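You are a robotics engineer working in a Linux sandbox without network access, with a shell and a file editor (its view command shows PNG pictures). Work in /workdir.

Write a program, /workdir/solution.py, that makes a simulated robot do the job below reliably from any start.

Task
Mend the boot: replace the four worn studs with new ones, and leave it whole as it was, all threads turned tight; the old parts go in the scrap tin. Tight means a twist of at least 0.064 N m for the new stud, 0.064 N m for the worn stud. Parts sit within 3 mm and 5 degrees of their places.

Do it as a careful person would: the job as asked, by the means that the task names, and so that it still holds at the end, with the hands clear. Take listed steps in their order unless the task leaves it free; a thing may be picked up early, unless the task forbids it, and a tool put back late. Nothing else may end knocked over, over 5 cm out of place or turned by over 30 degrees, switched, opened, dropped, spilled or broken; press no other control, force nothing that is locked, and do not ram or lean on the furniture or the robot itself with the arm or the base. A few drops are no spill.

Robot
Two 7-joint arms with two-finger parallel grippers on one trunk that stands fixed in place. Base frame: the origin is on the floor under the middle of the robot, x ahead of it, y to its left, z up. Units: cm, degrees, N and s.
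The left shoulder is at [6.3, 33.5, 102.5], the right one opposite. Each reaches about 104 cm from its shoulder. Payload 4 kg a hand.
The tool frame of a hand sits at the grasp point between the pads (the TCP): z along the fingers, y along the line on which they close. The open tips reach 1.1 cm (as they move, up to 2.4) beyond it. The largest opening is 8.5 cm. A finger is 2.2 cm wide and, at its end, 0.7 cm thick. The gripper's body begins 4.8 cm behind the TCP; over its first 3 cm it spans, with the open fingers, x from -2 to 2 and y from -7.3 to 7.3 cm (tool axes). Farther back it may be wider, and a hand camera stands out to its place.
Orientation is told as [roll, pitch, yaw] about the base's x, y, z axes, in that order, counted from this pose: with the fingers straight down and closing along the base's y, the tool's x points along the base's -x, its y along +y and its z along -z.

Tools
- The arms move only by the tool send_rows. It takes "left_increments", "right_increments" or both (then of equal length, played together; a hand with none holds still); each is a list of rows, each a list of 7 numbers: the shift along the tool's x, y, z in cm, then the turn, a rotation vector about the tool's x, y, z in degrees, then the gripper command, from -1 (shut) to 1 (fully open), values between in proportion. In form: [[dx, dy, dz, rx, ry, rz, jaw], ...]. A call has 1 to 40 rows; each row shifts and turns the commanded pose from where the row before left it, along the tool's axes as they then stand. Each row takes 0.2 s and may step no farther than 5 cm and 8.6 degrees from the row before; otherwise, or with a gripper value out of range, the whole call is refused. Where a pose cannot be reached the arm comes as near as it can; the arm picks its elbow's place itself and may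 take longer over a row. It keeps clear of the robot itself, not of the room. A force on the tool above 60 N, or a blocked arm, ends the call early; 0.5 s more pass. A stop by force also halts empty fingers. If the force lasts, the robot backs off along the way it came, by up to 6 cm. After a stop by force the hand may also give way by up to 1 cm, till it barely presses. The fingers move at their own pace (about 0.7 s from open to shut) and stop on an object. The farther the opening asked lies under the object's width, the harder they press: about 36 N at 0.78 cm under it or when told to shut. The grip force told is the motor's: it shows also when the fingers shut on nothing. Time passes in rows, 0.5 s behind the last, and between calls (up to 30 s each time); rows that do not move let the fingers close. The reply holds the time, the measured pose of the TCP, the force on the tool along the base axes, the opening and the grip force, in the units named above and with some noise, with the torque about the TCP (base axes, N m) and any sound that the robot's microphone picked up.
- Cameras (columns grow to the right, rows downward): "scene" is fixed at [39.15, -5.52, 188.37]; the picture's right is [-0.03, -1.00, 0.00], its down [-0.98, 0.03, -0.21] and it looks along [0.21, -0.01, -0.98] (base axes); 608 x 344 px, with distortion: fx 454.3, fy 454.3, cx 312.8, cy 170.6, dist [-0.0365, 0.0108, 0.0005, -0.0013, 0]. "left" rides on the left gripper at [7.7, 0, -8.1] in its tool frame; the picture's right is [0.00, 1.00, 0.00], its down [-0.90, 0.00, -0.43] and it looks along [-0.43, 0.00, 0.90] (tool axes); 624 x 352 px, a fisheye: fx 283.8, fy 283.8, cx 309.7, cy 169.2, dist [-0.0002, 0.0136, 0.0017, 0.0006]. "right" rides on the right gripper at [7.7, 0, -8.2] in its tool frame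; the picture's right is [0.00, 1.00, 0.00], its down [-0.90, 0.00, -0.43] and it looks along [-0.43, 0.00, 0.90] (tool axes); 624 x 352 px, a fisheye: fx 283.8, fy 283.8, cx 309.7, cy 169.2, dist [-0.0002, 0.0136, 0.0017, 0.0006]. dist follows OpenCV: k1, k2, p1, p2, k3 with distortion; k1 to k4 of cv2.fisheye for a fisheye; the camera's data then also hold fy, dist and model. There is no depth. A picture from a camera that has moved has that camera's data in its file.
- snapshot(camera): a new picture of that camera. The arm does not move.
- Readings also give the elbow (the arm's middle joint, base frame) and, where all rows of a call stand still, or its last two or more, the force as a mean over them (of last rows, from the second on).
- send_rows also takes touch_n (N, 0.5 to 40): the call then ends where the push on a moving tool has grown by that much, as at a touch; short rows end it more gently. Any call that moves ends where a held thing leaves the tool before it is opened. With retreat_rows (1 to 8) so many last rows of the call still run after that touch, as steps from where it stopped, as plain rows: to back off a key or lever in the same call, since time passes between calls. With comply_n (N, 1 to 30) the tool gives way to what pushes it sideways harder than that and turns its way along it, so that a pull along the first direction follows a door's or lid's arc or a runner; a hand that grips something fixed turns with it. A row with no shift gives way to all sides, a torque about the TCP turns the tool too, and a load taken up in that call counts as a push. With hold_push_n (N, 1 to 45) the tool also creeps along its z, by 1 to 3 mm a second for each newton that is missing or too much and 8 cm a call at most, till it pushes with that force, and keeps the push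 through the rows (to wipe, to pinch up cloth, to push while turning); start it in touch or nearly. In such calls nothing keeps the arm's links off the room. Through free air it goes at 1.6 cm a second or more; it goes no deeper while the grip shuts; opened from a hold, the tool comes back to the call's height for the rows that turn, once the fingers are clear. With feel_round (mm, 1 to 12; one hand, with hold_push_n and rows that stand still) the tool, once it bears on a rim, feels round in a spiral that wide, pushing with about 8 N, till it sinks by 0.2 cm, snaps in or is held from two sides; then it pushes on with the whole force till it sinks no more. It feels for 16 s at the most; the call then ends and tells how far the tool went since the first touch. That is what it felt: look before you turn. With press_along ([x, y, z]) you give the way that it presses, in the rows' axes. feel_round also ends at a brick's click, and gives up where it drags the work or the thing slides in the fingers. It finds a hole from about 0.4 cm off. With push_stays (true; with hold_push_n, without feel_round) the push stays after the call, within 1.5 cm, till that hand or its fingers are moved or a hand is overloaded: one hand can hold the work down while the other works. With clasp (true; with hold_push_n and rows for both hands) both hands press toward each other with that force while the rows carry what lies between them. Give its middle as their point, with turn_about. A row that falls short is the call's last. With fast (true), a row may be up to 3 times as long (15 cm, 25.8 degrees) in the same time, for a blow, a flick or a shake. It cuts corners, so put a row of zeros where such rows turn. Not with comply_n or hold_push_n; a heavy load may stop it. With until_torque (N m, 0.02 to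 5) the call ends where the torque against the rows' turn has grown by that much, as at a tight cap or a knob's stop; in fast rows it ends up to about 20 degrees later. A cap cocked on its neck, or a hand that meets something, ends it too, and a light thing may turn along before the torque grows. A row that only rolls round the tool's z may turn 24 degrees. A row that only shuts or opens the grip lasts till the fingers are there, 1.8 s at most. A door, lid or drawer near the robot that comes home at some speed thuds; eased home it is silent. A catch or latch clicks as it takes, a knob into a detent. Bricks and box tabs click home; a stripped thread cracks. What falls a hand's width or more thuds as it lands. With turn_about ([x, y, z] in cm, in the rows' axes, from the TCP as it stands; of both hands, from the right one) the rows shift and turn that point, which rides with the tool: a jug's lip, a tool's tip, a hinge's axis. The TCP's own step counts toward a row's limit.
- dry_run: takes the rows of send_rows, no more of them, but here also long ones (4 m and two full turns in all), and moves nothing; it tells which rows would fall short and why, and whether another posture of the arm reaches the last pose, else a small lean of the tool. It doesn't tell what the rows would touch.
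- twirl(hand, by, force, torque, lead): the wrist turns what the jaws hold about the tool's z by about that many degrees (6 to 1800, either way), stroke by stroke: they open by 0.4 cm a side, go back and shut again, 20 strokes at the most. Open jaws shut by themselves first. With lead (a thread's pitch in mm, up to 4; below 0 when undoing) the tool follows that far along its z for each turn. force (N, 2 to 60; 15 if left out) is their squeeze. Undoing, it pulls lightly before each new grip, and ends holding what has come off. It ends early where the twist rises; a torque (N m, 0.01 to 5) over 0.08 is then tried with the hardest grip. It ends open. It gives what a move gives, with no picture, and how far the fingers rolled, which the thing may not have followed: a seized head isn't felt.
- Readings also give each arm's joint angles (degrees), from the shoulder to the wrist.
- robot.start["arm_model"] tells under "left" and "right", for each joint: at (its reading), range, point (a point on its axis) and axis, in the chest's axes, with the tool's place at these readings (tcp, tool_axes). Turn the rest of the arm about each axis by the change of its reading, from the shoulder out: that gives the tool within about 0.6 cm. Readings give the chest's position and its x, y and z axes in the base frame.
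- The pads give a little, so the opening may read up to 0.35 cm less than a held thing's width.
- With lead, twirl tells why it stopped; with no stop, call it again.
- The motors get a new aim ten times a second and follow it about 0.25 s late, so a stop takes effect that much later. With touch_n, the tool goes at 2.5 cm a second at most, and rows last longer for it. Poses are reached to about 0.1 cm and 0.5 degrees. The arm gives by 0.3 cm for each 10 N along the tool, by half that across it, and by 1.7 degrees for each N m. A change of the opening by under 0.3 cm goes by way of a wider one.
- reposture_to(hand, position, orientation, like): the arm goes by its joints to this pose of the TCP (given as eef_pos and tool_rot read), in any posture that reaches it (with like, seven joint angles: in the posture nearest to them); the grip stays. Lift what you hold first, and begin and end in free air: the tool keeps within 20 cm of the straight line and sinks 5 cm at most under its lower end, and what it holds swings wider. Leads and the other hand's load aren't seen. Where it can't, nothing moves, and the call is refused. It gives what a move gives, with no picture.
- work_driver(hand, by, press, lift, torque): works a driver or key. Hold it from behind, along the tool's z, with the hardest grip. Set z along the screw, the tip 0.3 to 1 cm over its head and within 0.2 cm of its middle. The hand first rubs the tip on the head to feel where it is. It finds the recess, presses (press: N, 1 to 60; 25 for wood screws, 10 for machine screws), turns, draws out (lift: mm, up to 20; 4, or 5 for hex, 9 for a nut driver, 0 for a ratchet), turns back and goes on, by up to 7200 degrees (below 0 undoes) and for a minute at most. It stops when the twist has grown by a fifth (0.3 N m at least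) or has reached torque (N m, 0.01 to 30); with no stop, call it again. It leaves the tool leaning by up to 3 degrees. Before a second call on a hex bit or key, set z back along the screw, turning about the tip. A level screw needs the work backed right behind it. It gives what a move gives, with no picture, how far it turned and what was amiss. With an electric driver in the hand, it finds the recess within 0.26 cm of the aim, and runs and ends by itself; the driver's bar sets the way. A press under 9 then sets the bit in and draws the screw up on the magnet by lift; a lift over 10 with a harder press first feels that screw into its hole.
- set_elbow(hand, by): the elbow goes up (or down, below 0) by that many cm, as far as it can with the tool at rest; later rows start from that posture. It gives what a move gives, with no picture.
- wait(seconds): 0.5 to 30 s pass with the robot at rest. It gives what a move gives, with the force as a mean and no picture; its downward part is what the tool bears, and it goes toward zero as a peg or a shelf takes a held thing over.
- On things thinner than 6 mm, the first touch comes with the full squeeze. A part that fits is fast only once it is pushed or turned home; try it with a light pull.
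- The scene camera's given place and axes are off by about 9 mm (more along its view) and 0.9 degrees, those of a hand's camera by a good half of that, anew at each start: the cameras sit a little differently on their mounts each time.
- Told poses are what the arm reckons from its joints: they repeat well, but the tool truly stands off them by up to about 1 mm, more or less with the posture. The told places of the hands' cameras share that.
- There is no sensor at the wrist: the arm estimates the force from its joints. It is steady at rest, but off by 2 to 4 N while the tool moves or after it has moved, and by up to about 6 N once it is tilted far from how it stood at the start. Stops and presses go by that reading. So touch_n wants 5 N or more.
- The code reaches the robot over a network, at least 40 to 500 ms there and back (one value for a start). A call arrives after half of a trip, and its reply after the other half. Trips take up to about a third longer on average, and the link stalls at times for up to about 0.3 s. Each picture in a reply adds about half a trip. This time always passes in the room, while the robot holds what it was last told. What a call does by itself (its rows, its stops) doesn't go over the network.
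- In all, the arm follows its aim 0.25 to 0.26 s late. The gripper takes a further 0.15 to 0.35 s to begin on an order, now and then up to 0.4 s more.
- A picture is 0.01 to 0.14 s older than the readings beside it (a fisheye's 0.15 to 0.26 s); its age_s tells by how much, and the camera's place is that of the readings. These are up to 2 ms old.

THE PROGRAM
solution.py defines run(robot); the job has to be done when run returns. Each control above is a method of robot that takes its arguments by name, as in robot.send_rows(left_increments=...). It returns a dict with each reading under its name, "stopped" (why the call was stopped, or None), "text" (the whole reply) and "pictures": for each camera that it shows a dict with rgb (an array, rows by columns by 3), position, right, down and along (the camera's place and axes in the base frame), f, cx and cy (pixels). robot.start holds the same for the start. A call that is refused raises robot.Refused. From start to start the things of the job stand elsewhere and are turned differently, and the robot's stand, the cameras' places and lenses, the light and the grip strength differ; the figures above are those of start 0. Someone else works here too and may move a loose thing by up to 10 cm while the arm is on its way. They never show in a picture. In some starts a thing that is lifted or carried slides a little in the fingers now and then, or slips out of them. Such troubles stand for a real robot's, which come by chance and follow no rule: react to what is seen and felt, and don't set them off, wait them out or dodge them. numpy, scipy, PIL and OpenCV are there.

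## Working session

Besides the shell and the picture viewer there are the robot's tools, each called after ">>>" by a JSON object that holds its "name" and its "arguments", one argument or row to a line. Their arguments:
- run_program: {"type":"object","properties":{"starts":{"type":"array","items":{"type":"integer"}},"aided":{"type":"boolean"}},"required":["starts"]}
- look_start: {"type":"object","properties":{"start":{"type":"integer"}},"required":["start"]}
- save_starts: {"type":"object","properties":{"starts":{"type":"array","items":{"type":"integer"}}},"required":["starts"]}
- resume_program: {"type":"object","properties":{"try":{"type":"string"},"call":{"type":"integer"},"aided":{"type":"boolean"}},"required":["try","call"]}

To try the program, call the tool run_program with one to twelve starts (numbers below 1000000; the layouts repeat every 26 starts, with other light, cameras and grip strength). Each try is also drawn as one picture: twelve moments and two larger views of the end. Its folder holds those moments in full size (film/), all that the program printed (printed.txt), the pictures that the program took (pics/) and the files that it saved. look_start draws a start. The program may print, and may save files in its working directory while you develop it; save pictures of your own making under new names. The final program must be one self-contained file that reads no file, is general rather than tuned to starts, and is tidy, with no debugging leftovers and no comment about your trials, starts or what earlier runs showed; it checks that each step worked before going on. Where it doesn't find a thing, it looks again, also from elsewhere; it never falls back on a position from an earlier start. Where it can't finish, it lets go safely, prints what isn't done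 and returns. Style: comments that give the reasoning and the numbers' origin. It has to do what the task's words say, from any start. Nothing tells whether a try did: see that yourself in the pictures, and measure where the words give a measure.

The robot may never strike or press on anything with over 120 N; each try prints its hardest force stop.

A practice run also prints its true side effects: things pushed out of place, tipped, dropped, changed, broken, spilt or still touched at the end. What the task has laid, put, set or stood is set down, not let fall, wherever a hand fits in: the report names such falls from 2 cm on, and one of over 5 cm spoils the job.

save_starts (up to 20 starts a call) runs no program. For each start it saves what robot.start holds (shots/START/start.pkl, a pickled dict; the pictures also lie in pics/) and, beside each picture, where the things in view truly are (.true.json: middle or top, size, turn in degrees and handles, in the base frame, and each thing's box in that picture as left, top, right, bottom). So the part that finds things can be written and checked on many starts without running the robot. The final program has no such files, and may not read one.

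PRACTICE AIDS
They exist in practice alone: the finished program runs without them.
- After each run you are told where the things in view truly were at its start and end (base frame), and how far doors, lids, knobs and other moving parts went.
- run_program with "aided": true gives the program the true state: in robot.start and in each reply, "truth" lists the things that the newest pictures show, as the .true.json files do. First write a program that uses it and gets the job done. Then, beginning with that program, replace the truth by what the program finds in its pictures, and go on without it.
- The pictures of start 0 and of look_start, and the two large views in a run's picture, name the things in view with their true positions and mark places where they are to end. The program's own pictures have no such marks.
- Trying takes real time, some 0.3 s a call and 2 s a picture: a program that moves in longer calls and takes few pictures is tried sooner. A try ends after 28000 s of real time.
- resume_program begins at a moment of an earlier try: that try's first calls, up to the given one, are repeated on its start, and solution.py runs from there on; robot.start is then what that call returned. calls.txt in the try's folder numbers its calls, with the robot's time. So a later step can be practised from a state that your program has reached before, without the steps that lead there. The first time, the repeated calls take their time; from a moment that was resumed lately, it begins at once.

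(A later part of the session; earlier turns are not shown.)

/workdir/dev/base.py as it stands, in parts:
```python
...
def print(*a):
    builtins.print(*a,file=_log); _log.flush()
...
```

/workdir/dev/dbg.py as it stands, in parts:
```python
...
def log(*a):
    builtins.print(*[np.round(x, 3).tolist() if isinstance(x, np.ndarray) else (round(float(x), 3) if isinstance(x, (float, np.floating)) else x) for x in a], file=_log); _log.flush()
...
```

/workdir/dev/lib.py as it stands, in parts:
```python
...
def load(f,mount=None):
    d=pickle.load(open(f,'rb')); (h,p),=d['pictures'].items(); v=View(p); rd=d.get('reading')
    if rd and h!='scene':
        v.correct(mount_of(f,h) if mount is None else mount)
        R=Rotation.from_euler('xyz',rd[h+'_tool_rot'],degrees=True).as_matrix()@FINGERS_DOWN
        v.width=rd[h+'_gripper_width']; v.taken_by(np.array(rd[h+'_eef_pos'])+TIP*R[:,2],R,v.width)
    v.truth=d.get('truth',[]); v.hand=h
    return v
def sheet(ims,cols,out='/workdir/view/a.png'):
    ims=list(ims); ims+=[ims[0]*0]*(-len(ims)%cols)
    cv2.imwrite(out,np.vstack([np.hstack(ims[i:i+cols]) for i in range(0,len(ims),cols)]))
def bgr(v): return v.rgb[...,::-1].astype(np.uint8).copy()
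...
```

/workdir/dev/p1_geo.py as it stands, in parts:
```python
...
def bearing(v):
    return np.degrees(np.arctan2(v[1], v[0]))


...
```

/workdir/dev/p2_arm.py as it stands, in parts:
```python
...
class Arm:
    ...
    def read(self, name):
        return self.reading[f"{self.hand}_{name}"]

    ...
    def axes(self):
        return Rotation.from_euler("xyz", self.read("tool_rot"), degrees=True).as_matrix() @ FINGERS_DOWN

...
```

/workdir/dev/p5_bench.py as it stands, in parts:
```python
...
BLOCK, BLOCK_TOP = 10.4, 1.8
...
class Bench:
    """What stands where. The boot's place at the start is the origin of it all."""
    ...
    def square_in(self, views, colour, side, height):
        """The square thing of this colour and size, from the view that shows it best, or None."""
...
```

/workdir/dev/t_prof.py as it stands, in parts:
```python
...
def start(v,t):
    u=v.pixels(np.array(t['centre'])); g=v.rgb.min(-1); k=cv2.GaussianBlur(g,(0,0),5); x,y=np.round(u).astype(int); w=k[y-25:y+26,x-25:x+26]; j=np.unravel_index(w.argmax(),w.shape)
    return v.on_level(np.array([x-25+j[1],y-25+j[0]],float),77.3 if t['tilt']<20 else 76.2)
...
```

```bash
cd /workdir; cat dev/dbg.py dev/e11.py dev/lib.py; nproc
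```

```text
# ---- development only
import pickle, builtins, time
_log = open('log.txt', 'w')
def log(*a):
    builtins.print(*[np.round(x, 3).tolist() if isinstance(x, np.ndarray) else (round(float(x), 3) if isinstance(x, (float, np.floating)) else x) for x in a], file=_log); _log.flush()
class Spy:
    def __init__(s, r):
        s.r = r; s.start = r.start; s.Refused = r.Refused; s.n = 0; s.last = r.start; s.truth = r.start.get('truth', [])
        pickle.dump(dict(r.start), open('start.pkl', 'wb'))
    def __getattr__(s, name):
        def f(**k):
            r = getattr(s.r, name)(**k); s.n += 1
            s.truth = r.get('truth', s.truth)
            if name == 'snapshot':
                d = dict(r); d['reading'] = {a: b for a, b in s.last.items() if a not in ('pictures', 'text', 'truth', 'arm_model')}
                pickle.dump(d, open('v%04d.pkl' % s.n, 'wb'))
            elif 'clock' in r:
                s.last = r
                h = k.get('hand') or ('left' if 'left_increments' in k else 'right')
                rows = k.get(h + '_increments')
                ex = [l[:90] for l in r['text'].split('\n') if not l.startswith(('left_', 'right_', 'chest', 'clock', 'right j', 'left j'))]
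                builtins.print(f"#{s.n} {r['clock']} {name[:5]} {h[0]} {len(rows) if rows else ''}", {a: b for a, b in k.items() if a not in ('hand', 'like', 'position', 'orientation') and 'incr' not in a} or '', r[h + '_eef_pos'], r[h + '_tool_rot'], 'F', r[h + '_contact_force'], 'Tz', r[h + '_ft_torque'][2], 'w', r[h + '_gripper_width'], r[h + '_gripper_force'], [int(q) for q in r[h + '_joint angles']], ex or '', file=_log); _log.flush()
            return r
        return f
    def near(s, p, name='stud', r=3):
        return [(t['name'][:4], t['centre'], t['yaw'], t['tilt']) for t in s.truth if name in t['name'][-4:] and np.linalg.norm(np.array(t['centre']) - p) < r]
    def boot(s):
        return [(t['centre'], t['yaw'], t['tilt']) for t in s.truth if t['name'] == 'rugby boot']
def log_held(job, view, strokes):
    R = view.tool; m0 = view.tip - DEPTH * R[:, 2]; P = Patch(view, m0 + 0.4 * UP); t = time.time()
    def pose(x): return m0 + x[0] * R[:, 0] + x[1] * R[:, 1], turn(R[:, 1], x[2] - strokes.lean) @ -R[:, 2]
    a, ca = descend(lambda x: P.misfit(*pose([*x, 0])), [0, 0], [.05, .05])
    b, cb = descend(lambda x: P.misfit(*pose(x)), [*a, 0], [.05, .05, 3])
    T = [t for t in job.robot.truth if t['name'] == 'new stud' and np.linalg.norm(t['centre'] - m0) < 3]
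    log('held', a, ca / (P.plain @ P.plain), b, cb / (P.plain @ P.plain), 'true', *[((np.array(t['centre']) - m0 - .25 * UP) @ R).round(2).tolist() + [t['tilt']] for t in T], job.arm.width)
import traceback
def run(robot):
    robot=Spy(robot); job=Job(robot)
    try:
        job.prepare()
        job.unscrew(1); job.scrap(); job.screw_in(1)
        log('done')
    except Exception: log(traceback.format_exc())
import pickle,glob,sys,os,time
_src=''.join(open(f).read() for f in sorted(glob.glob('/workdir/dev/p[0-9]_*.py')))
exec(compile(_src,'solution_parts','exec'))
def mount_of(f,h):
    try:
        L=[l for l in open(os.path.dirname(f)+'/log.txt') if l.startswith('cal '+h) or l.startswith('cal [')]
        return np.array(eval('['+L[-1].split('[')[1].split(']')[0]+']'))
    except Exception: return np.zeros(6)
def load(f,mount=None):
    d=pickle.load(open(f,'rb')); (h,p),=d['pictures'].items(); v=View(p); rd=d.get('reading')
    if rd and h!='scene':
        v.correct(mount_of(f,h) if mount is None else mount)
        R=Rotation.from_euler('xyz',rd[h+'_tool_rot'],degrees=True).as_matrix()@FINGERS_DOWN
        v.width=rd[h+'_gripper_width']; v.taken_by(np.array(rd[h+'_eef_pos'])+TIP*R[:,2],R,v.width)
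    v.truth=d.get('truth',[]); v.hand=h
    return v
def sheet(ims,cols,out='/workdir/view/a.png'):
    ims=list(ims); ims+=[ims[0]*0]*(-len(ims)%cols)
    cv2.imwrite(out,np.vstack([np.hstack(ims[i:i+cols]) for i in range(0,len(ims),cols)]))
def bgr(v): return v.rgb[...,::-1].astype(np.uint8).copy()
def show(P,res):
    a=np.zeros((P.size,P.size));b=a.copy(); a[P.used]=P.seen; b[P.used]=P.seen-res
    return cv2.resize(np.hstack([a*a,b*b]).clip(0,255).astype(np.uint8),(220,110),interpolation=cv2.INTER_CUBIC)
np.set_printoptions(precision=3,suppress=True,linewidth=160)
2
```

```bash
cd /workdir; for s in 62 60; do echo == $s; grep -v '^#' runs/014_start$s/log.txt | cut -c1-210; done
```

```text
== 62
cal left [0.136, 0.125, -0.623, -0.006, 0.004, 0.005] 0.154 [[59.175, 1.818, 90.662], [64.777, 1.826, 90.662], [59.265, -3.781, 90.662], [64.272, -3.78, 90.662]]
cal right [-0.345, 0.384, -0.485, -0.008, 0.0, -0.011] 0.099 [[59.115, 2.033, 90.724], [64.748, 2.021, 90.724], [59.21, -3.598, 90.724], [64.242, -3.602, 90.724]]
survey 7 3.1/0.02@12,-5 3.0/0.08@-30,18 2.6/0.00@13,8 2.6/0.08@-30,21 2.6/0.00@9,7 2.1/0.01@13,-13 2.0/0.18@-24,24 1.8/0.16@-30,25 1.6/-0.01@-38,-2 1.6/0.02@-2,19 True True True
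seat 1 [0.007, 0.0, 0.0] [([61.9, 4.2, 85.9], -90.0, 0)]
follows 0.1 [('worn', [64.8, 1.8, 91.9], -96.0, 0)]
out 1 9 1.73 [([61.9, 4.0, 85.9], -88.0, 0)]
tin [-28.318, -0.738] 0.0 0.0
tin [-28.364, -0.697] 0.0 0.0
tin [-28.301, -0.71] 0.0 0.0
tin [-28.373, -0.703] 0.0 0.0
Traceback (most recent call last):
  File "solution.py", line 1445, in run
    job.unscrew(1); job.scrap(); job.screw_in(1)
                    ~~~~~~~~~^^
  File "solution.py", line 1241, in scrap
    raise Trouble("no way into the scrap tin was found")
<run_path>.Trouble: no way into the scrap tin was found

== 60
cal left [0.082, -0.163, 0.233, -0.005, 0.002, 0.008] 0.128 [[64.23, -8.11, 90.657], [69.839, -8.099, 90.657], [64.329, -13.706, 90.657], [69.344, -13.705, 90.657]]
cal right [-0.288, 0.701, 0.166, -0.007, -0.002, 0.012] 0.106 [[64.082, -8.144, 90.804], [69.651, -8.169, 90.804], [64.153, -13.711, 90.804], [69.133, -13.722, 90.804]]
survey 7 2.7/0.10@-29,18 2.7/0.03@46,25 2.6/0.09@-30,21 2.6/0.02@15,11 2.5/0.04@6,25 2.4/0.02@26,10 2.3/0.01@10,6 2.1/0.02@3,-14 1.8/0.19@-24,23 1.5/0.01@-38,-2 True True False
seat 1 [0.072, 0.039, 0.0] [([66.9, -5.8, 85.9], -90.0, 0)]
follows 0.1 [('worn', [69.6, -8.1, 91.9], -93.0, 0)]
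out 1 9 1.72 [([66.8, -5.8, 85.9], -89.0, 0)]
tin [-29.322, 0.312] 1.53 12.0
scrapped [('worn', [64.4, 18.2, 76.2], 135.0, 34)]
survey 7 2.8/0.10@-29,18 2.7/0.03@46,25 2.7/0.09@-30,21 2.6/0.02@15,11 2.5/0.02@26,10 2.4/0.04@6,25 2.2/0.01@10,6 1.9/0.20@-24,24 1.8/0.02@3,-14 1.8/0.18@-30,25 True True False
seen [78.042, -25.637, 76.154] 0.0 0.0 0.172 [('new ', [78.1, -25.6, 76.3], -154.0, 0)]
pick [14.655, 11.347] -3.0 0.45 0.0 2.0 [33.0, -3.0]
TROUBLE the right hand did not get there (stopped in row 16 (right hand): the held thing left the tool; the commanded pose is now the measured one)
survey 7 3.8/0.02@15,6 2.6/0.10@-29,18 2.6/0.03@46,25 2.6/0.09@-30,21 2.4/0.02@26,10 2.4/0.04@6,25 2.2/0.01@10,6 1.9/0.02@3,-14 1.7/0.19@-24,23 1.6/0.18@-30,25 True True False
seen [73.21, -25.62, 76.062] 105.0 -141.76 0.209 [('new ', [73.1, -25.8, 75.8], -48.0, 104)]
seen [73.13, -25.626, 76.062] 105.0 -142.727 0.215 [('new ', [73.1, -25.8, 75.8], -48.0, 104)]
pick [14.663, 6.434] 72.0 0.345 36.0 0.552 [33.0, -3.0]
TROUBLE the right hand did not get there (stopped in row 4 (right hand): the force on the tool passed its limit at 60 N (the readings are from after the stop); the commanded pose is now the measured one)
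survey 7 3.9/0.03@15,6 2.8/0.10@-29,18 2.8/0.03@46,25 2.7/0.09@-30,21 2.4/0.04@6,25 2.4/0.02@26,10 2.2/0.02@10,6 1.8/0.02@3,-14 1.8/0.19@-24,23 1.7/0.18@-30,25 True True False
seen [76.918, -36.541, 76.154] 0.0 0.0 0.137 [('new ', [77.0, -36.5, 76.3], -45.0, 0)]
pick [25.563, 10.266] 0.0 0.3 None 2.0 False
seat 1 [-0.065, 0.038, 0.0] [([66.8, -5.8, 85.9], -89.0, 0)]
held [0.182, -0.153] 0.214 [0.329, -0.157, 7.79] 0.181 true [0.1, -0.04, 0.08, 5] 1.76
placed [0.089, -0.022, 0.616] [('new ', [69.6, -8.1, 91.9], 102.0, 0)] [([66.8, -5.8, 85.9], -89.0, 0)]
turned 240 [('new ', [69.6, -8.2, 91.9], -136.0, 0)] [([66.7, -5.9, 85.9], -90.0, 0)]
turned 480 [('new ', [69.6, -8.2, 91.8], -17.0, 0)] [([66.7, -5.8, 85.9], -90.0, 0)]
turned 720 [('new ', [69.6, -8.1, 91.7], 103.0, 0)] [([66.7, -5.8, 85.9], -90.0, 0)]
turned 960 [('new ', [69.7, -8.1, 91.7], -134.0, 0)] [([66.8, -5.8, 85.9], -90.0, 0)]
turned 1200 [('new ', [69.6, -8.1, 91.6], -15.0, 0)] [([66.8, -5.8, 85.9], -90.0, 0)]
turned 1440 [('new ', [69.6, -8.1, 91.6], 106.0, 0)] [([66.8, -5.8, 85.9], -90.0, 0)]
turned 1680 [('new ', [69.7, -8.1, 91.5], -132.0, 0)] [([66.8, -5.8, 85.9], -90.0, 0)]
turned 1920 [('new ', [69.7, -8.1, 91.5], -12.0, 0)] [([66.8, -5.8, 85.9], -90.0, 0)]
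twirled 600  rolled: 158.0 strokes: 4 stopped: the twist at the wrist rose to the torque asked for [('new ', [69.8, -8.2, 91.4], -171.0, 0)] [([67.0, -5.8, 85.9], -92.0, 0)]
slipped [('new ', [69.8, -8.2, 91.4], -171.0, 0)] [([67.0, -5.8, 85.9], -92.0, 0)]
twirled 40  rolled: 12.0 strokes: 2 stopped: the twist at the wrist rose to the torque asked for [('new ', [69.8, -8.2, 91.4], -171.0, 0)] [([67.0, -5.8, 85.9], -92.0, 0)]
done
```

```bash
cd /workdir; for s in 52 55 12 65 19 77; do echo == $s; grep -v '^#' runs/014_start$s/log.txt | grep -v '^turned\|^cal\|^survey' | cut -c1-200; done
```

```text
== 52
seat 1 [0.013, -0.053, 0.0] [([61.9, 4.2, 85.9], -90.0, 0)]
follows -0.1 [('worn', [64.8, 1.9, 91.9], -97.0, 0)]
out 1 9 1.71 [([61.9, 4.1, 85.9], -88.0, 0)]
tin [-29.17, -0.945] 0.0 0.0
scrapped [('worn', [63.1, 28.2, 76.2], 163.0, 0)]
TROUBLE no way to the new stud is clear
seen [56.21, -29.762, 76.099] 0.0 0.0 0.238 [('new ', [56.2, -29.8, 76.3], 22.0, 0)]
pick [28.936, -5.833] 0.0 0.3 None 2.0 False
seat 1 [-0.032, -0.053, 0.0] [([61.9, 4.1, 85.9], -88.0, 0)]
held [0.098, -0.13] 0.272 [0.288, -0.123, 9.314] 0.241 true [-0.04, -0.06, 0.04, 5] 1.71
placed [0.0, -0.032, 0.661] [('new ', [64.7, 1.9, 91.9], 170.0, 0)] [([61.8, 4.2, 85.9], -89.0, 0)]
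twirled 600  rolled: 152.0 strokes: 3 stopped: the twist at the wrist rose to the torque asked for [('new ', [64.7, 2.0, 91.5], -101.0, 0)] [([61.9, 4.4, 85.9], -91.0, 0)]
slipped [('new ', [64.8, 2.0, 91.5], -103.0, 0)] [([62.0, 4.4, 85.9], -92.0, 0)]
twirled 40  rolled: 2.0 strokes: 2 stopped: the twist at the wrist rose to the torque asked for [('new ', [64.8, 2.0, 91.4], -102.0, 0)] [([62.0, 4.4, 85.9], -92.0, 0)]
done
== 55
seat 1 [-0.026, 0.043, 0.0] [([66.9, -10.8, 85.9], -90.0, 0)]
follows 0.1 [('worn', [69.9, -13.3, 92.0], -92.0, 0)]
out 1 9 1.77 [([67.0, -11.1, 85.9], -88.0, 0)]
tin [-30.15, -2.1] 0.0 6.0
scrapped [('worn', [62.6, 14.2, 76.2], 139.0, 0)]
seen [77.724, -35.426, 76.013] 0.0 0.0 0.166 [('new ', [77.7, -35.3, 76.3], 62.0, 0)]
pick [19.347, 10.878] 0.0 0.3 None 0.922 False
seat 1 [0.062, -0.122, 0.0] [([67.0, -11.1, 85.9], -88.0, 0)]
held [-0.179, -0.032] 0.262 [0.013, -0.035, 9.439] 0.23 true [-0.05, -0.04, -0.04, 1] 1.67
placed [0.024, 0.002, 0.637] [('new ', [70.0, -13.4, 91.9], -21.0, 0)] [([67.1, -11.2, 85.9], -88.0, 0)]
twirled 600  rolled: 151.0 strokes: 3 stopped: the twist at the wrist rose to the torque asked for [('new ', [69.9, -13.3, 91.4], 66.0, 0)] [([67.1, -10.9, 85.9], -91.0, 0)]
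slipped [('new ', [69.8, -13.3, 91.4], 64.0, 0)] [([67.0, -10.9, 85.9], -92.0, 0)]
twirled 40  rolled: 2.0 strokes: 2 stopped: the twist at the wrist rose to the torque asked for [('new ', [69.7, -13.3, 91.4], 66.0, 0)] [([66.9, -10.9, 85.9], -91.0, 0)]
done
== 12
seat 1 [0.065, -0.009, 0.0] [([61.9, -10.8, 85.9], -90.0, 0)]
follows 0.1 [('worn', [64.6, -13.2, 91.9], -92.0, 0)]
out 1 9 1.75 [([61.8, -10.9, 85.9], -89.0, 0)]
tin [-28.2, -1.5] 0.0 0.0
scrapped [('worn', [57.6, 12.2, 76.2], 164.0, 0)]
seen [71.439, -38.993, 76.195] 0.0 0.0 0.227 [('new ', [71.5, -38.9, 76.3], 69.0, 0)]
pick [23.068, 9.553] 0.0 0.3 None 1.404 False
seat 1 [-0.151, -0.081, 0.0] [([61.8, -10.9, 85.9], -89.0, 0)]
held [0.0, 0.0] 0.503 [0.0, 0.0, 0.0] 0.503 true [0.06, 0.03, 0.18, 1] 1.73
placed [0.12, -0.025, 0.645] [('new ', [64.6, -13.2, 91.9], -147.0, 0)] [([61.8, -10.9, 85.9], -90.0, 0)]
twirled 600  rolled: 151.0 strokes: 3 stopped: the twist at the wrist rose to the torque asked for [('new ', [64.7, -13.2, 91.4], -58.0, 0)] [([61.9, -10.8, 85.9], -91.0, 0)]
slipped [('new ', [64.8, -13.2, 91.4], -58.0, 0)] [([62.0, -10.8, 85.9], -92.0, 0)]
twirled 40  rolled: 0.0 strokes: 2 stopped: the twist at the wrist rose to the torque asked for [('new ', [64.8, -13.2, 91.4], -58.0, 0)] [([62.0, -10.8, 85.9], -92.0, 0)]
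done
== 65
seat 1 [0.006, -0.011, 0.0] [([56.9, 4.2, 85.9], -90.0, 0)]
follows 0.1 [('worn', [59.9, 1.7, 91.9], -95.0, 0)]
out 1 9 1.76 [([56.9, 4.0, 85.9], -88.0, 0)]
tin [-28.863, 0.763] 0.0 0.0
scrapped [('worn', [57.6, 27.9, 76.2], 164.0, 0)]
seen [44.531, 10.621, 76.02] 0.0 0.0 0.135 [('new ', [44.5, 10.7, 76.3], -28.0, 0)]
pick [-11.505, -12.291] 0.0 0.3 None 1.03 False
seat 1 [0.0, -0.087, 0.0] [([56.9, 4.0, 85.9], -88.0, 0)]
held [-0.073, 0.091] 0.074 [-0.002, 0.097, 3.26] 0.067 true [-0.09, 0.04, -0.09, 2] 1.72
placed [-0.001, 0.029, 0.63] [('new ', [59.9, 1.7, 91.9], -162.0, 0)] [([56.9, 4.0, 85.9], -88.0, 0)]
twirled 600  rolled: 151.0 strokes: 3 stopped: the twist at the wrist rose to the torque asked for [('new ', [60.0, 1.9, 91.4], -73.0, 0)] [([57.1, 4.2, 85.9], -90.0, 0)]
slipped [('new ', [60.0, 1.8, 91.4], -75.0, 0)] [([57.1, 4.2, 85.9], -91.0, 0)]
twirled 40  rolled: 2.0 strokes: 2 stopped: the twist at the wrist rose to the torque asked for [('new ', [59.9, 1.8, 91.4], -75.0, 0)] [([57.1, 4.1, 85.9], -90.0, 0)]
done
== 19
seat 1 [-0.037, 0.024, 0.0] [([61.9, -5.8, 85.9], -90.0, 0)]
follows 0.0 [('worn', [64.9, -8.3, 91.9], -91.0, 0)]
out 1 9 1.72 [([62.0, -6.0, 85.9], -88.0, 0)]
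tin [-29.235, 3.184] 0.0 12.0
scrapped [('worn', [64.8, 18.0, 76.2], 161.0, 34)]
seen [73.35, -25.458, 76.074] 0.0 0.0 0.234 [('new ', [73.2, -25.3, 76.3], -139.0, 0)]
pick [14.428, 11.403] 0.0 0.3 None 2.0 False
seat 1 [0.078, -0.096, 0.0] [([62.0, -6.0, 85.9], -88.0, 0)]
held [-0.177, -0.04] 0.09 [-0.048, -0.044, 6.848] 0.069 true [-0.16, 0.02, 0.1, 1] 1.72
placed [0.013, 0.004, 0.677] [('new ', [65.1, -8.4, 91.9], -5.0, 0)] [([62.1, -6.2, 85.9], -88.0, 0)]
twirled 600  rolled: 151.0 strokes: 3 stopped: the twist at the wrist rose to the torque asked for [('new ', [64.8, -8.2, 91.4], 82.0, 0)] [([62.0, -5.7, 85.9], -92.0, 0)]
slipped [('new ', [64.8, -8.2, 91.4], 82.0, 0)] [([62.0, -5.8, 85.9], -92.0, 0)]
twirled 40  rolled: 1.0 strokes: 2 stopped: the twist at the wrist rose to the torque asked for [('new ', [64.8, -8.2, 91.4], 83.0, 0)] [([62.0, -5.8, 85.9], -91.0, 0)]
done
== 77
seat 1 [-0.031, 0.105, 0.0] [([56.9, 4.2, 85.9], -90.0, 0)]
follows 0.0 [('worn', [59.8, 1.8, 92.0], -93.0, 1)]
out 1 9 1.78 [([56.9, 4.1, 85.9], -89.0, 0)]
tin [-29.202, -4.861] 0.0 0.0
scrapped [('worn', [49.9, 28.3, 76.2], 169.0, 0)]
seen [69.058, -8.252, 75.972] 0.0 0.0 0.096 [('new ', [69.2, -8.1, 76.3], -112.0, 0)]
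pick [7.306, 12.107] -15.0 0.45 0.0 0.191 [15.0, -12.0]
seen [44.826, -15.749, 75.972] 0.0 0.0 0.086 [('new ', [45.0, -15.6, 76.3], -151.0, 0)]
pick [15.054, -12.046] 0.0 0.3 None 2.0 False
seat 1 [-0.117, 0.016, 0.0] [([56.9, 4.1, 85.9], -89.0, 0)]
held [-0.135, -0.136] 0.119 [-0.033, -0.146, 5.47] 0.1 true [0.02, 0.01, -0.2, 3] 1.7
placed [0.028, -0.015, 0.588] [('new ', [59.7, 1.8, 91.9], -11.0, 0)] [([56.8, 4.0, 85.9], -89.0, 0)]
twirled 600  rolled: 151.0 strokes: 3 stopped: the twist at the wrist rose to the torque asked for [('new ', [59.8, 2.0, 91.5], 77.0, 0)] [([57.0, 4.4, 85.9], -92.0, 0)]
slipped [('new ', [59.8, 1.8, 91.4], 76.0, 0)] [([57.0, 4.2, 85.9], -92.0, 0)]
twirled 40  rolled: 1.0 strokes: 2 stopped: the twist at the wrist rose to the torque asked for [('new ', [59.8, 1.8, 91.4], 78.0, 0)] [([56.9, 4.2, 85.9], -91.0, 0)]
done
```

```bash
cd /workdir; grep -n -B14 -A2 'TROUBLE' runs/014_start60/log.txt | cut -c1-230
```

```text
87-#112 238.2 send_ r 6  [75.5, -25.61, 98.22] [0.2, 5.1, -174.2] F [0.0, 0.9, 1.5] Tz 0.02 w 2.72 0.1 [3, 59, -16, 21, 14, 94, -3] 
88-#113 241.7 send_ r 14  [77.56, -25.74, 85.23] [0.1, 5.3, -174.2] F [-1.2, 0.5, -0.5] Tz 0.06 w 2.72 0.1 [1, 65, -17, 33, 17, 77, -5] 
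89-#114 243.1 send_ r 4  [73.99, -30.06, 85.23] [0.0, 5.0, -174.3] F [-0.5, 0.0, -0.1] Tz 0.11 w 2.72 0.1 [-4, 58, -18, 49, 16, 69, -4] 
90-#116 244.7 send_ r 4  [77.68, -25.73, 80.88] [-0.2, 3.6, -174.2] F [-0.5, -0.1, 0.5] Tz 0.12 w 2.72 0.1 [1, 69, -17, 31, 16, 76, -4] 
91-seen [78.042, -25.637, 76.154] 0.0 0.0 0.172 [('new ', [78.1, -25.6, 76.3], -154.0, 0)]
92-pick [14.655, 11.347] -3.0 0.45 0.0 2.0 [33.0, -3.0]
93-#118 253.5 send_ r 14  [75.55, -25.75, 98.24] [0.0, 5.0, -174.2] F [0.3, 1.6, 0.6] Tz 0.1 w 2.72 0.1 [3, 60, -16, 20, 14, 95, -3] 
94-#119 254.3 send_ r 1  [75.54, -25.57, 98.22] [0.0, 4.9, -174.2] F [-0.6, 0.4, -0.3] Tz 0.15 w 2.72 0.0 [3, 60, -16, 20, 14, 95, -3] 
95-#120 258.6 send_ r 18  [77.97, -25.68, 79.48] [0.1, 3.3, -174.1] F [-1.0, 0.1, 0.3] Tz 0.16 w 2.72 0.0 [2, 71, -16, 29, 16, 76, -4] 
96-#121 259.8 send_ r 3  [77.92, -25.62, 79.56] [0.1, 3.4, -174.0] F [-1.4, 0.1, -0.7] Tz 0.12 w 2.72 0.0 [2, 71, -16, 30, 16, 76, -4] 
97-#122 261.2 send_ r 4  [77.95, -25.61, 78.17] [0.1, 3.3, -174.1] F [1.0, 0.7, -0.7] Tz 0.16 w 2.72 0.0 [2, 72, -16, 30, 16, 74, -4] 
98-#123 262.5 send_ r 3  [77.95, -25.64, 78.09] [0.1, 2.7, -174.1] F [0.4, -0.5, 0.2] Tz 0.03 w 2.72 0.1 [2, 73, -16, 28, 16, 76, -4] 
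99-#124 263.9 send_ r 1  [77.95, -25.64, 78.08] [0.0, 2.7, -174.1] F [-0.1, -0.5, 0.2] Tz 0.06 w 1.72 22.0 [2, 73, -16, 28, 16, 76, -4] 
100-#125 268.8 send_ r 16  [75.52, -25.69, 98.21] [0.2, 5.1, -174.4] F [-0.5, 0.2, -0.4] Tz 0.14 w 1.12 0.1 [3, 60, -16, 21, 14, 94, -3] ['heard: thud', 'stopped in row 16 (right hand): the held thing left the tool; the commanded 
101:TROUBLE the right hand did not get there (stopped in row 16 (right hand): the held thing left the tool; the commanded pose is now the measured one)
102-#126 270.2 send_ r 1  [75.46, -25.62, 98.23] [0.2, 5.1, -174.4] F [-0.9, -1.1, -1.0] Tz 0.12 w 2.72 0.0 [3, 59, -16, 21, 14, 94, -3] 
103-#127 272.9 send_ r 10  [49.69, -14.86, 99.28] [0.1, 0.1, 179.6] F [0.2, -0.1, 0.4] Tz 0.15 w 2.72 0.0 [10, 26, -18, 84, 8, 71, -30] 
--
114-#145 297.0 send_ r 4  [72.99, -25.76, 81.13] [0.0, 0.0, 171.1] F [-0.9, 0.4, -0.5] Tz 0.05 w 2.72 0.3 [1, 63, -15, 44, 14, 73, -21] 
115-seen [73.21, -25.62, 76.062] 105.0 -141.76 0.209 [('new ', [73.1, -25.8, 75.8], -48.0, 104)]
116-#147 303.2 send_ r 13  [72.97, -25.79, 98.11] [-0.1, 0.2, 171.1] F [-0.8, -0.4, 0.0] Tz 0.07 w 2.72 0.0 [3, 60, -14, 20, 12, 99, -17] 
117-#148 305.0 send_ r 6  [63.15, -33.63, 98.09] [0.1, 0.1, -141.4] F [-1.7, 1.7, 0.3] Tz 0.01 w 2.72 0.0 [-13, 41, -27, 62, 18, 80, 27] 
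118-#149 310.1 send_ r 22  [71.01, -27.35, 80.21] [0.1, 32.8, -141.9] F [-1.1, -0.4, 1.4] Tz 0.09 w 2.72 0.1 [-23, 53, -31, 90, 5, 16, 42] 
119-seen [73.13, -25.626, 76.062] 105.0 -142.727 0.215 [('new ', [73.1, -25.8, 75.8], -48.0, 104)]
120-pick [14.663, 6.434] 72.0 0.345 36.0 0.552 [33.0, -3.0]
121-#151 315.3 send_ r 3  [71.01, -27.35, 80.24] [0.1, 32.8, -142.4] F [-0.9, 0.5, 0.2] Tz 0.02 w 2.72 0.1 [-23, 53, -31, 90, 5, 16, 41] 
122-#152 316.8 send_ r 4  [71.66, -26.88, 79.35] [-0.1, 33.4, -143.0] F [-1.4, -1.8, 6.2] Tz 0.22 w 2.72 0.2 [-22, 55, -30, 89, 5, 14, 41] 
123-#153 318.0 send_ r 3  [71.68, -26.86, 79.35] [0.1, 33.2, -142.4] F [-2.3, -1.5, 7.8] Tz 0.13 w 2.72 0.1 [-22, 55, -30, 89, 5, 15, 41] 
124-#154 319.2 send_ r 3  [71.69, -26.88, 79.34] [-0.3, 33.0, -143.1] F [-3.3, -1.9, 11.1] Tz 0.15 w 2.72 0.6 [-22, 54, -30, 89, 5, 15, 41] 
125-#155 320.5 send_ r 3  [71.68, -26.86, 79.34] [-0.2, 33.0, -143.1] F [-3.1, -2.2, 11.3] Tz 0.12 w 2.72 0.2 [-22, 54, -30, 89, 5, 15, 41] 
126-#156 321.7 send_ r 3  [71.64, -26.8, 79.35] [0.2, 33.5, -142.3] F [-2.3, -1.1, 14.0] Tz 0.18 w 2.72 0.7 [-22, 55, -30, 89, 5, 14, 41] 
127-#157 323.0 send_ r 4  [72.03, -26.21, 77.6] [0.0, 32.6, -142.5] F [-1.4, 0.6, 1.2] Tz 0.03 w 2.72 0.1 [-20, 56, -29, 88, 5, 14, 41] ['stops so far: 1, the hardest at 60 N', 'stopped in row 4 (right hand): the force on the tool
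128:TROUBLE the right hand did not get there (stopped in row 4 (right hand): the force on the tool passed its limit at 60 N (the readings are from after the stop); the commanded pose is now the measured one)
129-#158 327.9 send_ r 21  [62.99, -33.56, 98.1] [-0.4, 0.1, -142.7] F [-1.6, -0.4, 0.5] Tz 0.03 w 2.72 0.1 [-13, 41, -26, 62, 17, 80, 27] ['stops so far: 1, the hardest at 60 N']
130-#159 329.9 send_ r 7  [56.7, -39.08, 99.16] [-0.2, -0.3, 179.8] F [-0.4, 0.7, 0.1] Tz 0.09 w 2.72 0.0 [-17, 31, -18, 75, 9, 74, 0] ['stops so far: 1, the hardest at 60 N']
```

```bash
cd /workdir; cat > dev/t1.py <<'E'
exec(open('/workdir/dev/lib.py').read())
s=pickle.load(open('runs/014_start60/start.pkl','rb'))
print(s['arm_model']['right']['range'])
ims=[]
for f in sorted(glob.glob('runs/014_start60/v01[45]*.pkl')):
    v=load(f); print(f,v.tip)
for f in ['v0146','v0150']:
    v=load(f'runs/014_start60/{f}.pkl'); ims.append(bgr(v))
for t in v.truth: print(t['name'],t['centre'],t.get('size'),t['yaw'])
for f in ['v0063','v0064','v0065','v0066']:
    pass
sheet(ims,2)
E
python3 dev/t1.py; grep -n -B8 -A6 '^tin' runs/014_start62/log.txt | head -40 | cut -c1-200
```

```text
[[-175.0, 175.0], [-126.0, 126.0], [-175.0, 175.0], [2.0, 145.0], [-175.0, 175.0], [-117.0, 117.0], [-175.0, 175.0]]
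runs/014_start60/v0140.pkl [ 56.678 -38.88   96.75 ]
runs/014_start60/v0144.pkl [ 72.203 -30.698  82.99 ]
runs/014_start60/v0146.pkl [ 72.99 -25.76  78.73]
runs/014_start60/v0150.pkl [ 72.036 -26.551  78.193]
new stud [77.0, -36.5, 76.3] [1.8, 1.8, 2.6] -45.0
new stud [73.1, -25.8, 75.8] [1.8, 1.8, 2.6] -48.0
new stud [72.4, -20.6, 76.3] [1.8, 1.8, 2.6] 57.0
new stud [53.3, -13.8, 76.3] [1.8, 1.8, 2.6] -142.0
new stud [64.7, 4.9, 91.4] [1.8, 1.8, 2.6] -89.0
new stud [68.7, 5.0, 91.4] [1.8, 1.8, 2.6] -89.0
worn stud [64.1, -8.2, 91.0] [1.8, 1.8, 1.7] -89.0
worn stud [64.4, 18.2, 76.2] [1.8, 1.8, 1.7] 135.0
worn stud [64.3, -13.8, 91.0] [1.8, 1.8, 1.7] -89.0
worn stud [69.3, -13.7, 91.0] [1.8, 1.8, 1.7] -89.0
stud block [65.5, -30.0, 75.9] [10.4, 10.4, 1.8] -90.0
rugby boot [66.8, -5.8, 85.9] [31.2, 10.0, 9.4] -89.0
black polish lid [86.0, -9.0, 76.4] [7.6, 7.5, 1.1] -80.0
black polish tin [86.0, -9.0, 75.8] [7.0, 7.0, 1.6] -80.0
iron boot jack [67.0, -4.0, 82.0] [27.0, 14.0, 14.1] -90.0
stud leaflet [101.4, -37.0, 88.3] [42.0, 19.3, 26.5] -90.0
66-#84 205.6 send_ l 13  [64.8, 1.81, 93.58] [-0.2, 0.0, 32.0] F [1.8, 0.4, -0.3] Tz -0.13 w 2.76 0.1 [17, 61, -46, 34, 39, 92, 106] 
67-#85 207.0 send_ l 1  [64.81, 1.83, 93.57] [-0.2, 0.0, 32.1] F [2.1, 0.8, 0.6] Tz -0.1 w 1.73 16.9 [17, 61, -45, 34, 39, 92, 106] 
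68-#86 212.1 send_ l 13  [64.8, 1.84, 93.61] [-0.2, 0.0, -87.9] F [2.0, 0.9, -1.1] Tz 0.1 w 1.73 16.6 [39, 59, 43, 36, -36, 92, -107] 
69-#88 214.0 send_ l 4  [64.8, 1.8, 94.11] [-0.1, 0.0, -87.9] F [2.2, -0.5, 0.1] Tz 0.12 w 1.73 16.7 [38, 59, 43, 35, -36, 93, -107] 
70-follows 0.1 [('worn', [64.8, 1.8, 91.9], -96.0, 0)]
71-#90 215.7 send_ l 2  [64.75, 1.85, 98.84] [-0.1, 0.1, -87.9] F [0.6, -0.9, -2.0] Tz -0.07 w 1.73 16.8 [35, 58, 42, 25, -36, 101, -110] 
72-out 1 9 1.73 [([61.9, 4.0, 85.9], -88.0, 0)]
73-#91 219.4 send_ l 15  [57.52, 28.1, 97.96] [0.2, 9.9, 174.6] F [0.9, 1.1, -0.9] Tz -0.08 w 1.73 17.0 [20, 25, 22, 89, -12, 58, 10] 
74:tin [-28.318, -0.738] 0.0 0.0
75-#93 221.3 send_ l 2  [58.46, 29.94, 98.06] [0.1, -0.1, 176.9] F [0.4, 0.0, 0.2] Tz 0.07 w 1.73 16.8 [16, 33, 22, 75, -12, 74, 9] 
76-#94 225.1 send_ l 15  [58.47, 29.93, 82.0] [0.1, 0.0, 176.8] F [-0.4, 0.5, -1.5] Tz 0.23 w 1.73 16.8 [15, 43, 19, 88, -17, 51, 14] 
77-#96 228.7 send_ l 12  [58.5, 29.86, 98.09] [-0.2, -0.2, 176.8] F [-0.3, 1.3, -1.9] Tz -0.07 w 1.73 16.4 [17, 33, 23, 74, -13, 74, 10] 
78-#97 230.2 send_ l 4  [57.71, 27.81, 98.06] [-0.1, 10.1, 174.2] F [0.7, 0.7, -0.6] Tz -0.01 w 1.73 15.9 [21, 25, 23, 88, -12, 58, 10] 
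79:tin [-28.364, -0.697] 0.0 0.0
80-#99 232.1 send_ l 2  [58.51, 29.9, 98.1] [0.1, -0.2, 176.8] F [1.6, 0.1, 0.9] Tz 0.12 w 1.73 16.9 [16, 33, 23, 74, -13, 74, 10] 
81-#100 235.9 send_ l 15  [58.46, 29.97, 82.04] [0.1, -0.2, 176.8] F [0.6, 0.6, -1.3] Tz 0.06 w 1.73 16.4 [15, 43, 20, 87, -18, 51, 14] 
82-#102 239.4 send_ l 12  [58.59, 29.92, 98.16] [0.1, -0.1, 176.8] F [0.1, -0.4, -3.1] Tz -0.06 w 1.73 16.7 [16, 33, 22, 74, -12, 74, 9] 
83-#103 241.0 send_ l 4  [57.76, 27.91, 98.07] [0.0, 10.1, 174.3] F [1.2, 1.6, -0.6] Tz -0.11 w 1.73 16.8 [21, 25, 23, 88, -12, 58, 11] 
84:tin [-28.301, -0.71] 0.0 0.0
85-#105 242.9 send_ l 2  [58.52, 29.87, 98.12] [-0.1, 0.0, 176.6] F [1.1, -0.1, -2.7] Tz 0.0 w 1.73 16.8 [17, 33, 24, 74, -13, 74, 10] 
86-#106 246.7 send_ l 15  [58.49, 29.97, 82.03] [0.0, 0.0, 176.8] F [0.9, 0.5, -1.0] Tz 0.07 w 1.73 16.8 [15, 43, 21, 88, -18, 51, 14] 
87-#108 250.3 send_ l 12  [58.56, 29.75, 98.16] [0.0, 0.0, 176.8] F [0.6, -0.5, -1.3] Tz -0.15 w 1.73 16.1 [16, 33, 23, 74, -12, 74, 9] 
88-#109 251.9 send_ l 4  [57.75, 27.82, 98.1] [0.1, 9.9, 174.3] F [1.2, -0.9, -1.4] Tz 0.08 w 1.73 16.8 [20, 25, 22, 88, -12, 58, 10] 
89:tin [-28.373, -0.703] 0.0 0.0
90-#111 253.8 send_ l 2  [58.56, 29.96, 98.18] [-0.1, 0.0, 176.9] F [1.0, 1.4, 0.5] Tz -0.02 w 1.73 16.6 [17, 33, 24, 74, -13, 74, 10] 
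91-#112 257.6 send_ l 15  [58.55, 29.96, 82.06] [-0.3, -0.1, 176.8] F [-0.6, 0.6, -2.5] Tz 0.0 w 1.73 16.2 [15, 43, 20, 87, -17, 51, 13] 
92-Traceback (most recent call last):
93-  File "solution.py", line 1445, in run
94-    job.unscrew(1); job.scrap(); job.screw_in(1)
95-                    ~~~~~~~~~^^
```

View /workdir/view/a.png

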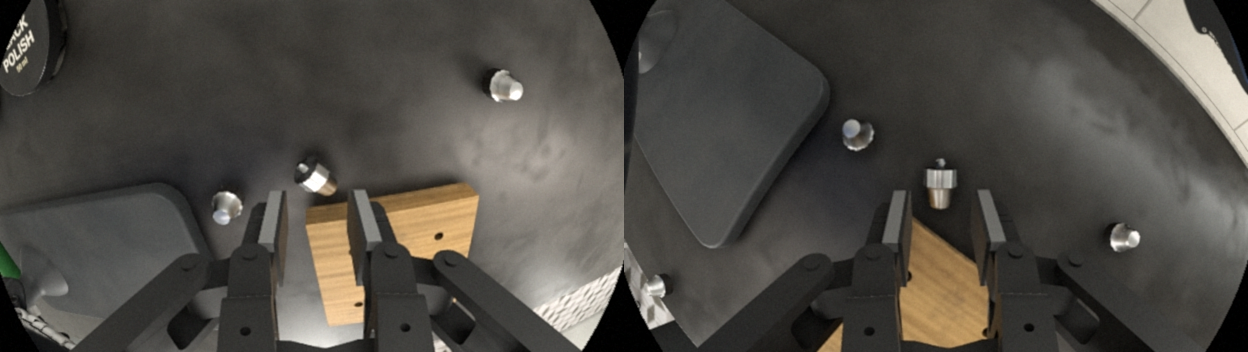

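```bash
cd /workdir; cat dev/t_sur.py; cat > dev/t1.py <<'E'
exec(open('/workdir/dev/lib.py').read())
ims=[bgr(load(f'runs/014_start62/{f}.pkl')) for f in ['v0092','v0095']]
v=load('runs/014_start62/v0095.pkl'); print(v.rgb[150,300],v.rgb[120,200],v.rgb[200,200])
sheet(ims,2)
E
python3 dev/t1.py
```

```text
exec(open('/workdir/dev/lib.py').read())
def bench_of(d):
    l=[l for l in open(d+'/log.txt') if l.startswith('frame')][0]
    c=np.array(eval(l[6:l.index(']')+1])); yaw=float(l[l.index(']')+1:].split()[0]); P=np.array(eval(l[l.index('[['):]))
    return Bench(c+P@turn(UP,yaw).T)
ims=[]
for d in sorted(glob.glob('runs/013_*')):
    F=sorted(glob.glob(d+'/v*.pkl'))[-6:]
    if len(F)<6: continue
    B=bench_of(d); V=[load(f) for f in F]; t=time.time(); B.survey(V); t=time.time()-t
    T={(x['name'],tuple(x['centre'])):x for v in V for x in v.truth if 'centre' in x}
    N=[np.array(p) for n,p in T if n=='new stud' and p[2]<80]
    s=''
    for nm,so in (('scrap tin',B.tin),('stud block',B.block)):
        x=[x for (n,p),x in T.items() if n==nm]
        s+=f" {nm[-3:]} "+(f"{(so.middle-x[0]['centre'])[:2].round(2)} {(bearing(so.axes[:,0])-x[0]['yaw']+45)%90-45:.0f}" if so and x else str(so))
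    print(d[-2:],f'{t:.1f}s',len(N),s)
    print('   ',' '.join((f"T{st:.1f}/{w:.2f}/{min(np.linalg.norm((p-n)[:2]) for n in N):.1f}" if min(np.linalg.norm((p-n)[:2]) for n in N)<1.3 else f"F{st:.1f}/{w:.2f}@{B.uv(p)[0]:.0f},{B.uv(p)[1]:.0f}") for st,w,p in B.things[:9]))
    if B.leaflet: L=B.leaflet; print('    leaf',B.uv(L.middle-20*L.axes[:,0]-7*L.axes[:,1]).round(1),round(wrap(bearing(L.axes[:,0])-B.yaw)))
    v=V[3]; rgb,sh=B.map_of(v,1.4,B.furniture()); im=rgb[...,::-1].astype(np.uint8).copy(); im[~sh]=im[~sh]//2+np.array([0,0,70],np.uint8); ims.append(im[::-1,230:])
if ims: sheet(ims,3)
[48. 76. 51.] [41. 40. 40.] [117. 115. 122.]
```

View /workdir/view/a.png

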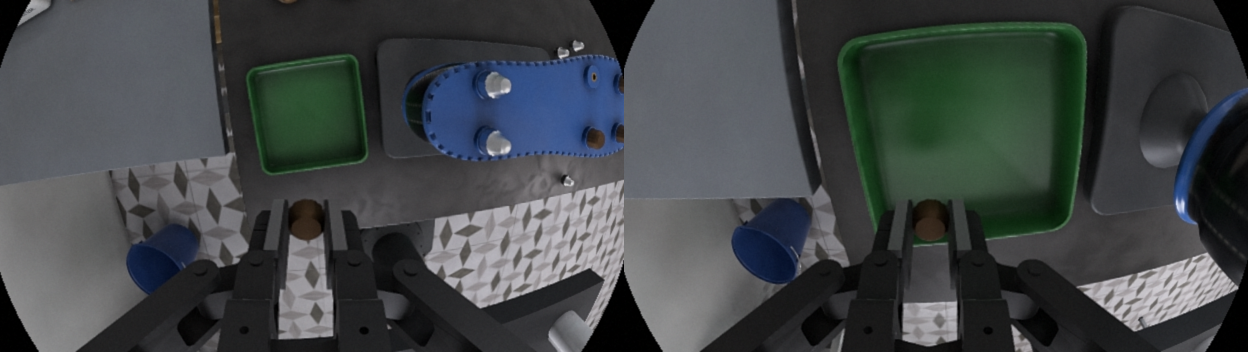

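```bash
cd /workdir; cat >> dev/lib.py <<'E'
def surveys(d):
    """(seats, list of view files) for each survey in a run's log"""
    out=[];cal={};last=0;hand=None;nums=[]
    for l in open(d+'/log.txt'):
        if l.startswith('cal '): cal[l.split()[1]]=np.array(eval(l[l.index('[['):]))
        if l.startswith('#'): last=int(l[1:].split()[0]); hand={'l':'left','r':'right'}[l.split()[3]]
        if l.startswith('survey'):
            n=int(l.split()[1]); F=[f for f in sorted(glob.glob(d+'/v*.pkl')) if int(f[-8:-4])<=last+1][-n:]
            out.append((cal[hand],F))
    return out
E
cat > dev/t_sur2.py <<'E'
exec(open('/workdir/dev/lib.py').read())
for d in sorted(glob.glob('runs/014_*')):
  for seats,F in surveys(d)[:2]:
    B=Bench(seats); V=[load(f) for f in F]
    T={(x['name'],tuple(x['centre'])):x for v in V for x in v.truth if 'centre' in x}
    x=[x for (n,p),x in T.items() if n=='stud block'][0]
    s=''
    for v in V:
        so=B.square_in([v],is_wood,BLOCK,BLOCK_TOP)
        if so: s+=f" {(so.middle-x['centre'])[:2].round(1)}{(bearing(so.axes[:,0])-x['yaw']+45)%90-45:.0f}"
    so=B.square_in(V,is_wood,BLOCK,BLOCK_TOP)
    print(d[-2:],(so.middle-x['centre'])[:2].round(2),f"{(bearing(so.axes[:,0])-x['yaw']+45)%90-45:.0f}",'|',s)
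E
python3 dev/t_sur2.py
```

```text
12 [-0.58  0.03] 0 |  [1.  0.2]0 [-0.   0.1]0 [-0.  -0.2]0 [-0.6  0. ]0
12 [-0.58  0.03] 0 |  [-0.6  0. ]0
19 [-0.21  0.15] -0 |  [0. 0.]-0 [ 0.2 -0. ]-0 [-0.2  0.1]-0
19 [-0.29 -0.  ] -0 |  [ 1.7 -0.1]1 [-0.3 -0. ]-0
52 [-0.48  0.5 ] 0 |  [-0.2 -0. ]0 [-0.2  0.2]0 [-0.5  0.5]0
52 [-0.05  0.43] 0 |  [ 0.7 -0.1]0 [-0.   0.4]0
55 [ 0.25 -0.14] -0 |  [ 0.8 -0.1]-2 [0.1 0. ]-0 [ 0.2 -0.1]-0 [-0.6 -0.2]-0
55 [-0.53 -0.16] -0 |  [-0.5 -0.2]-0
60 [-0.22  0.07] -0 |  [-0.2 -0. ]-0 [-0.2  0.1]-0 [-1.1  0.1]-0
60 [-1.    0.07] -0 |  [-1.   0.1]-0
62 [0.21 0.21] -0 |  [-0.1  0.3]-0 [0.2 0.2]-0 [-0.8  0.4]-0
65 [-0.29  0.01] 1 |  [-0.4 -0.1]-0 [-0.3  0. ]1 [-1.  0.]-0
65 [0.39 0.2 ] -0 |  [0.4 0.2]-0
77 [0.08 0.49] -1 |  [-0.2  0.1]-1 [0.1 0.5]-1 [-0.6  0.2]-1
77 [0.25 0.1 ] -1 |  [0.2 0.1]-1
```

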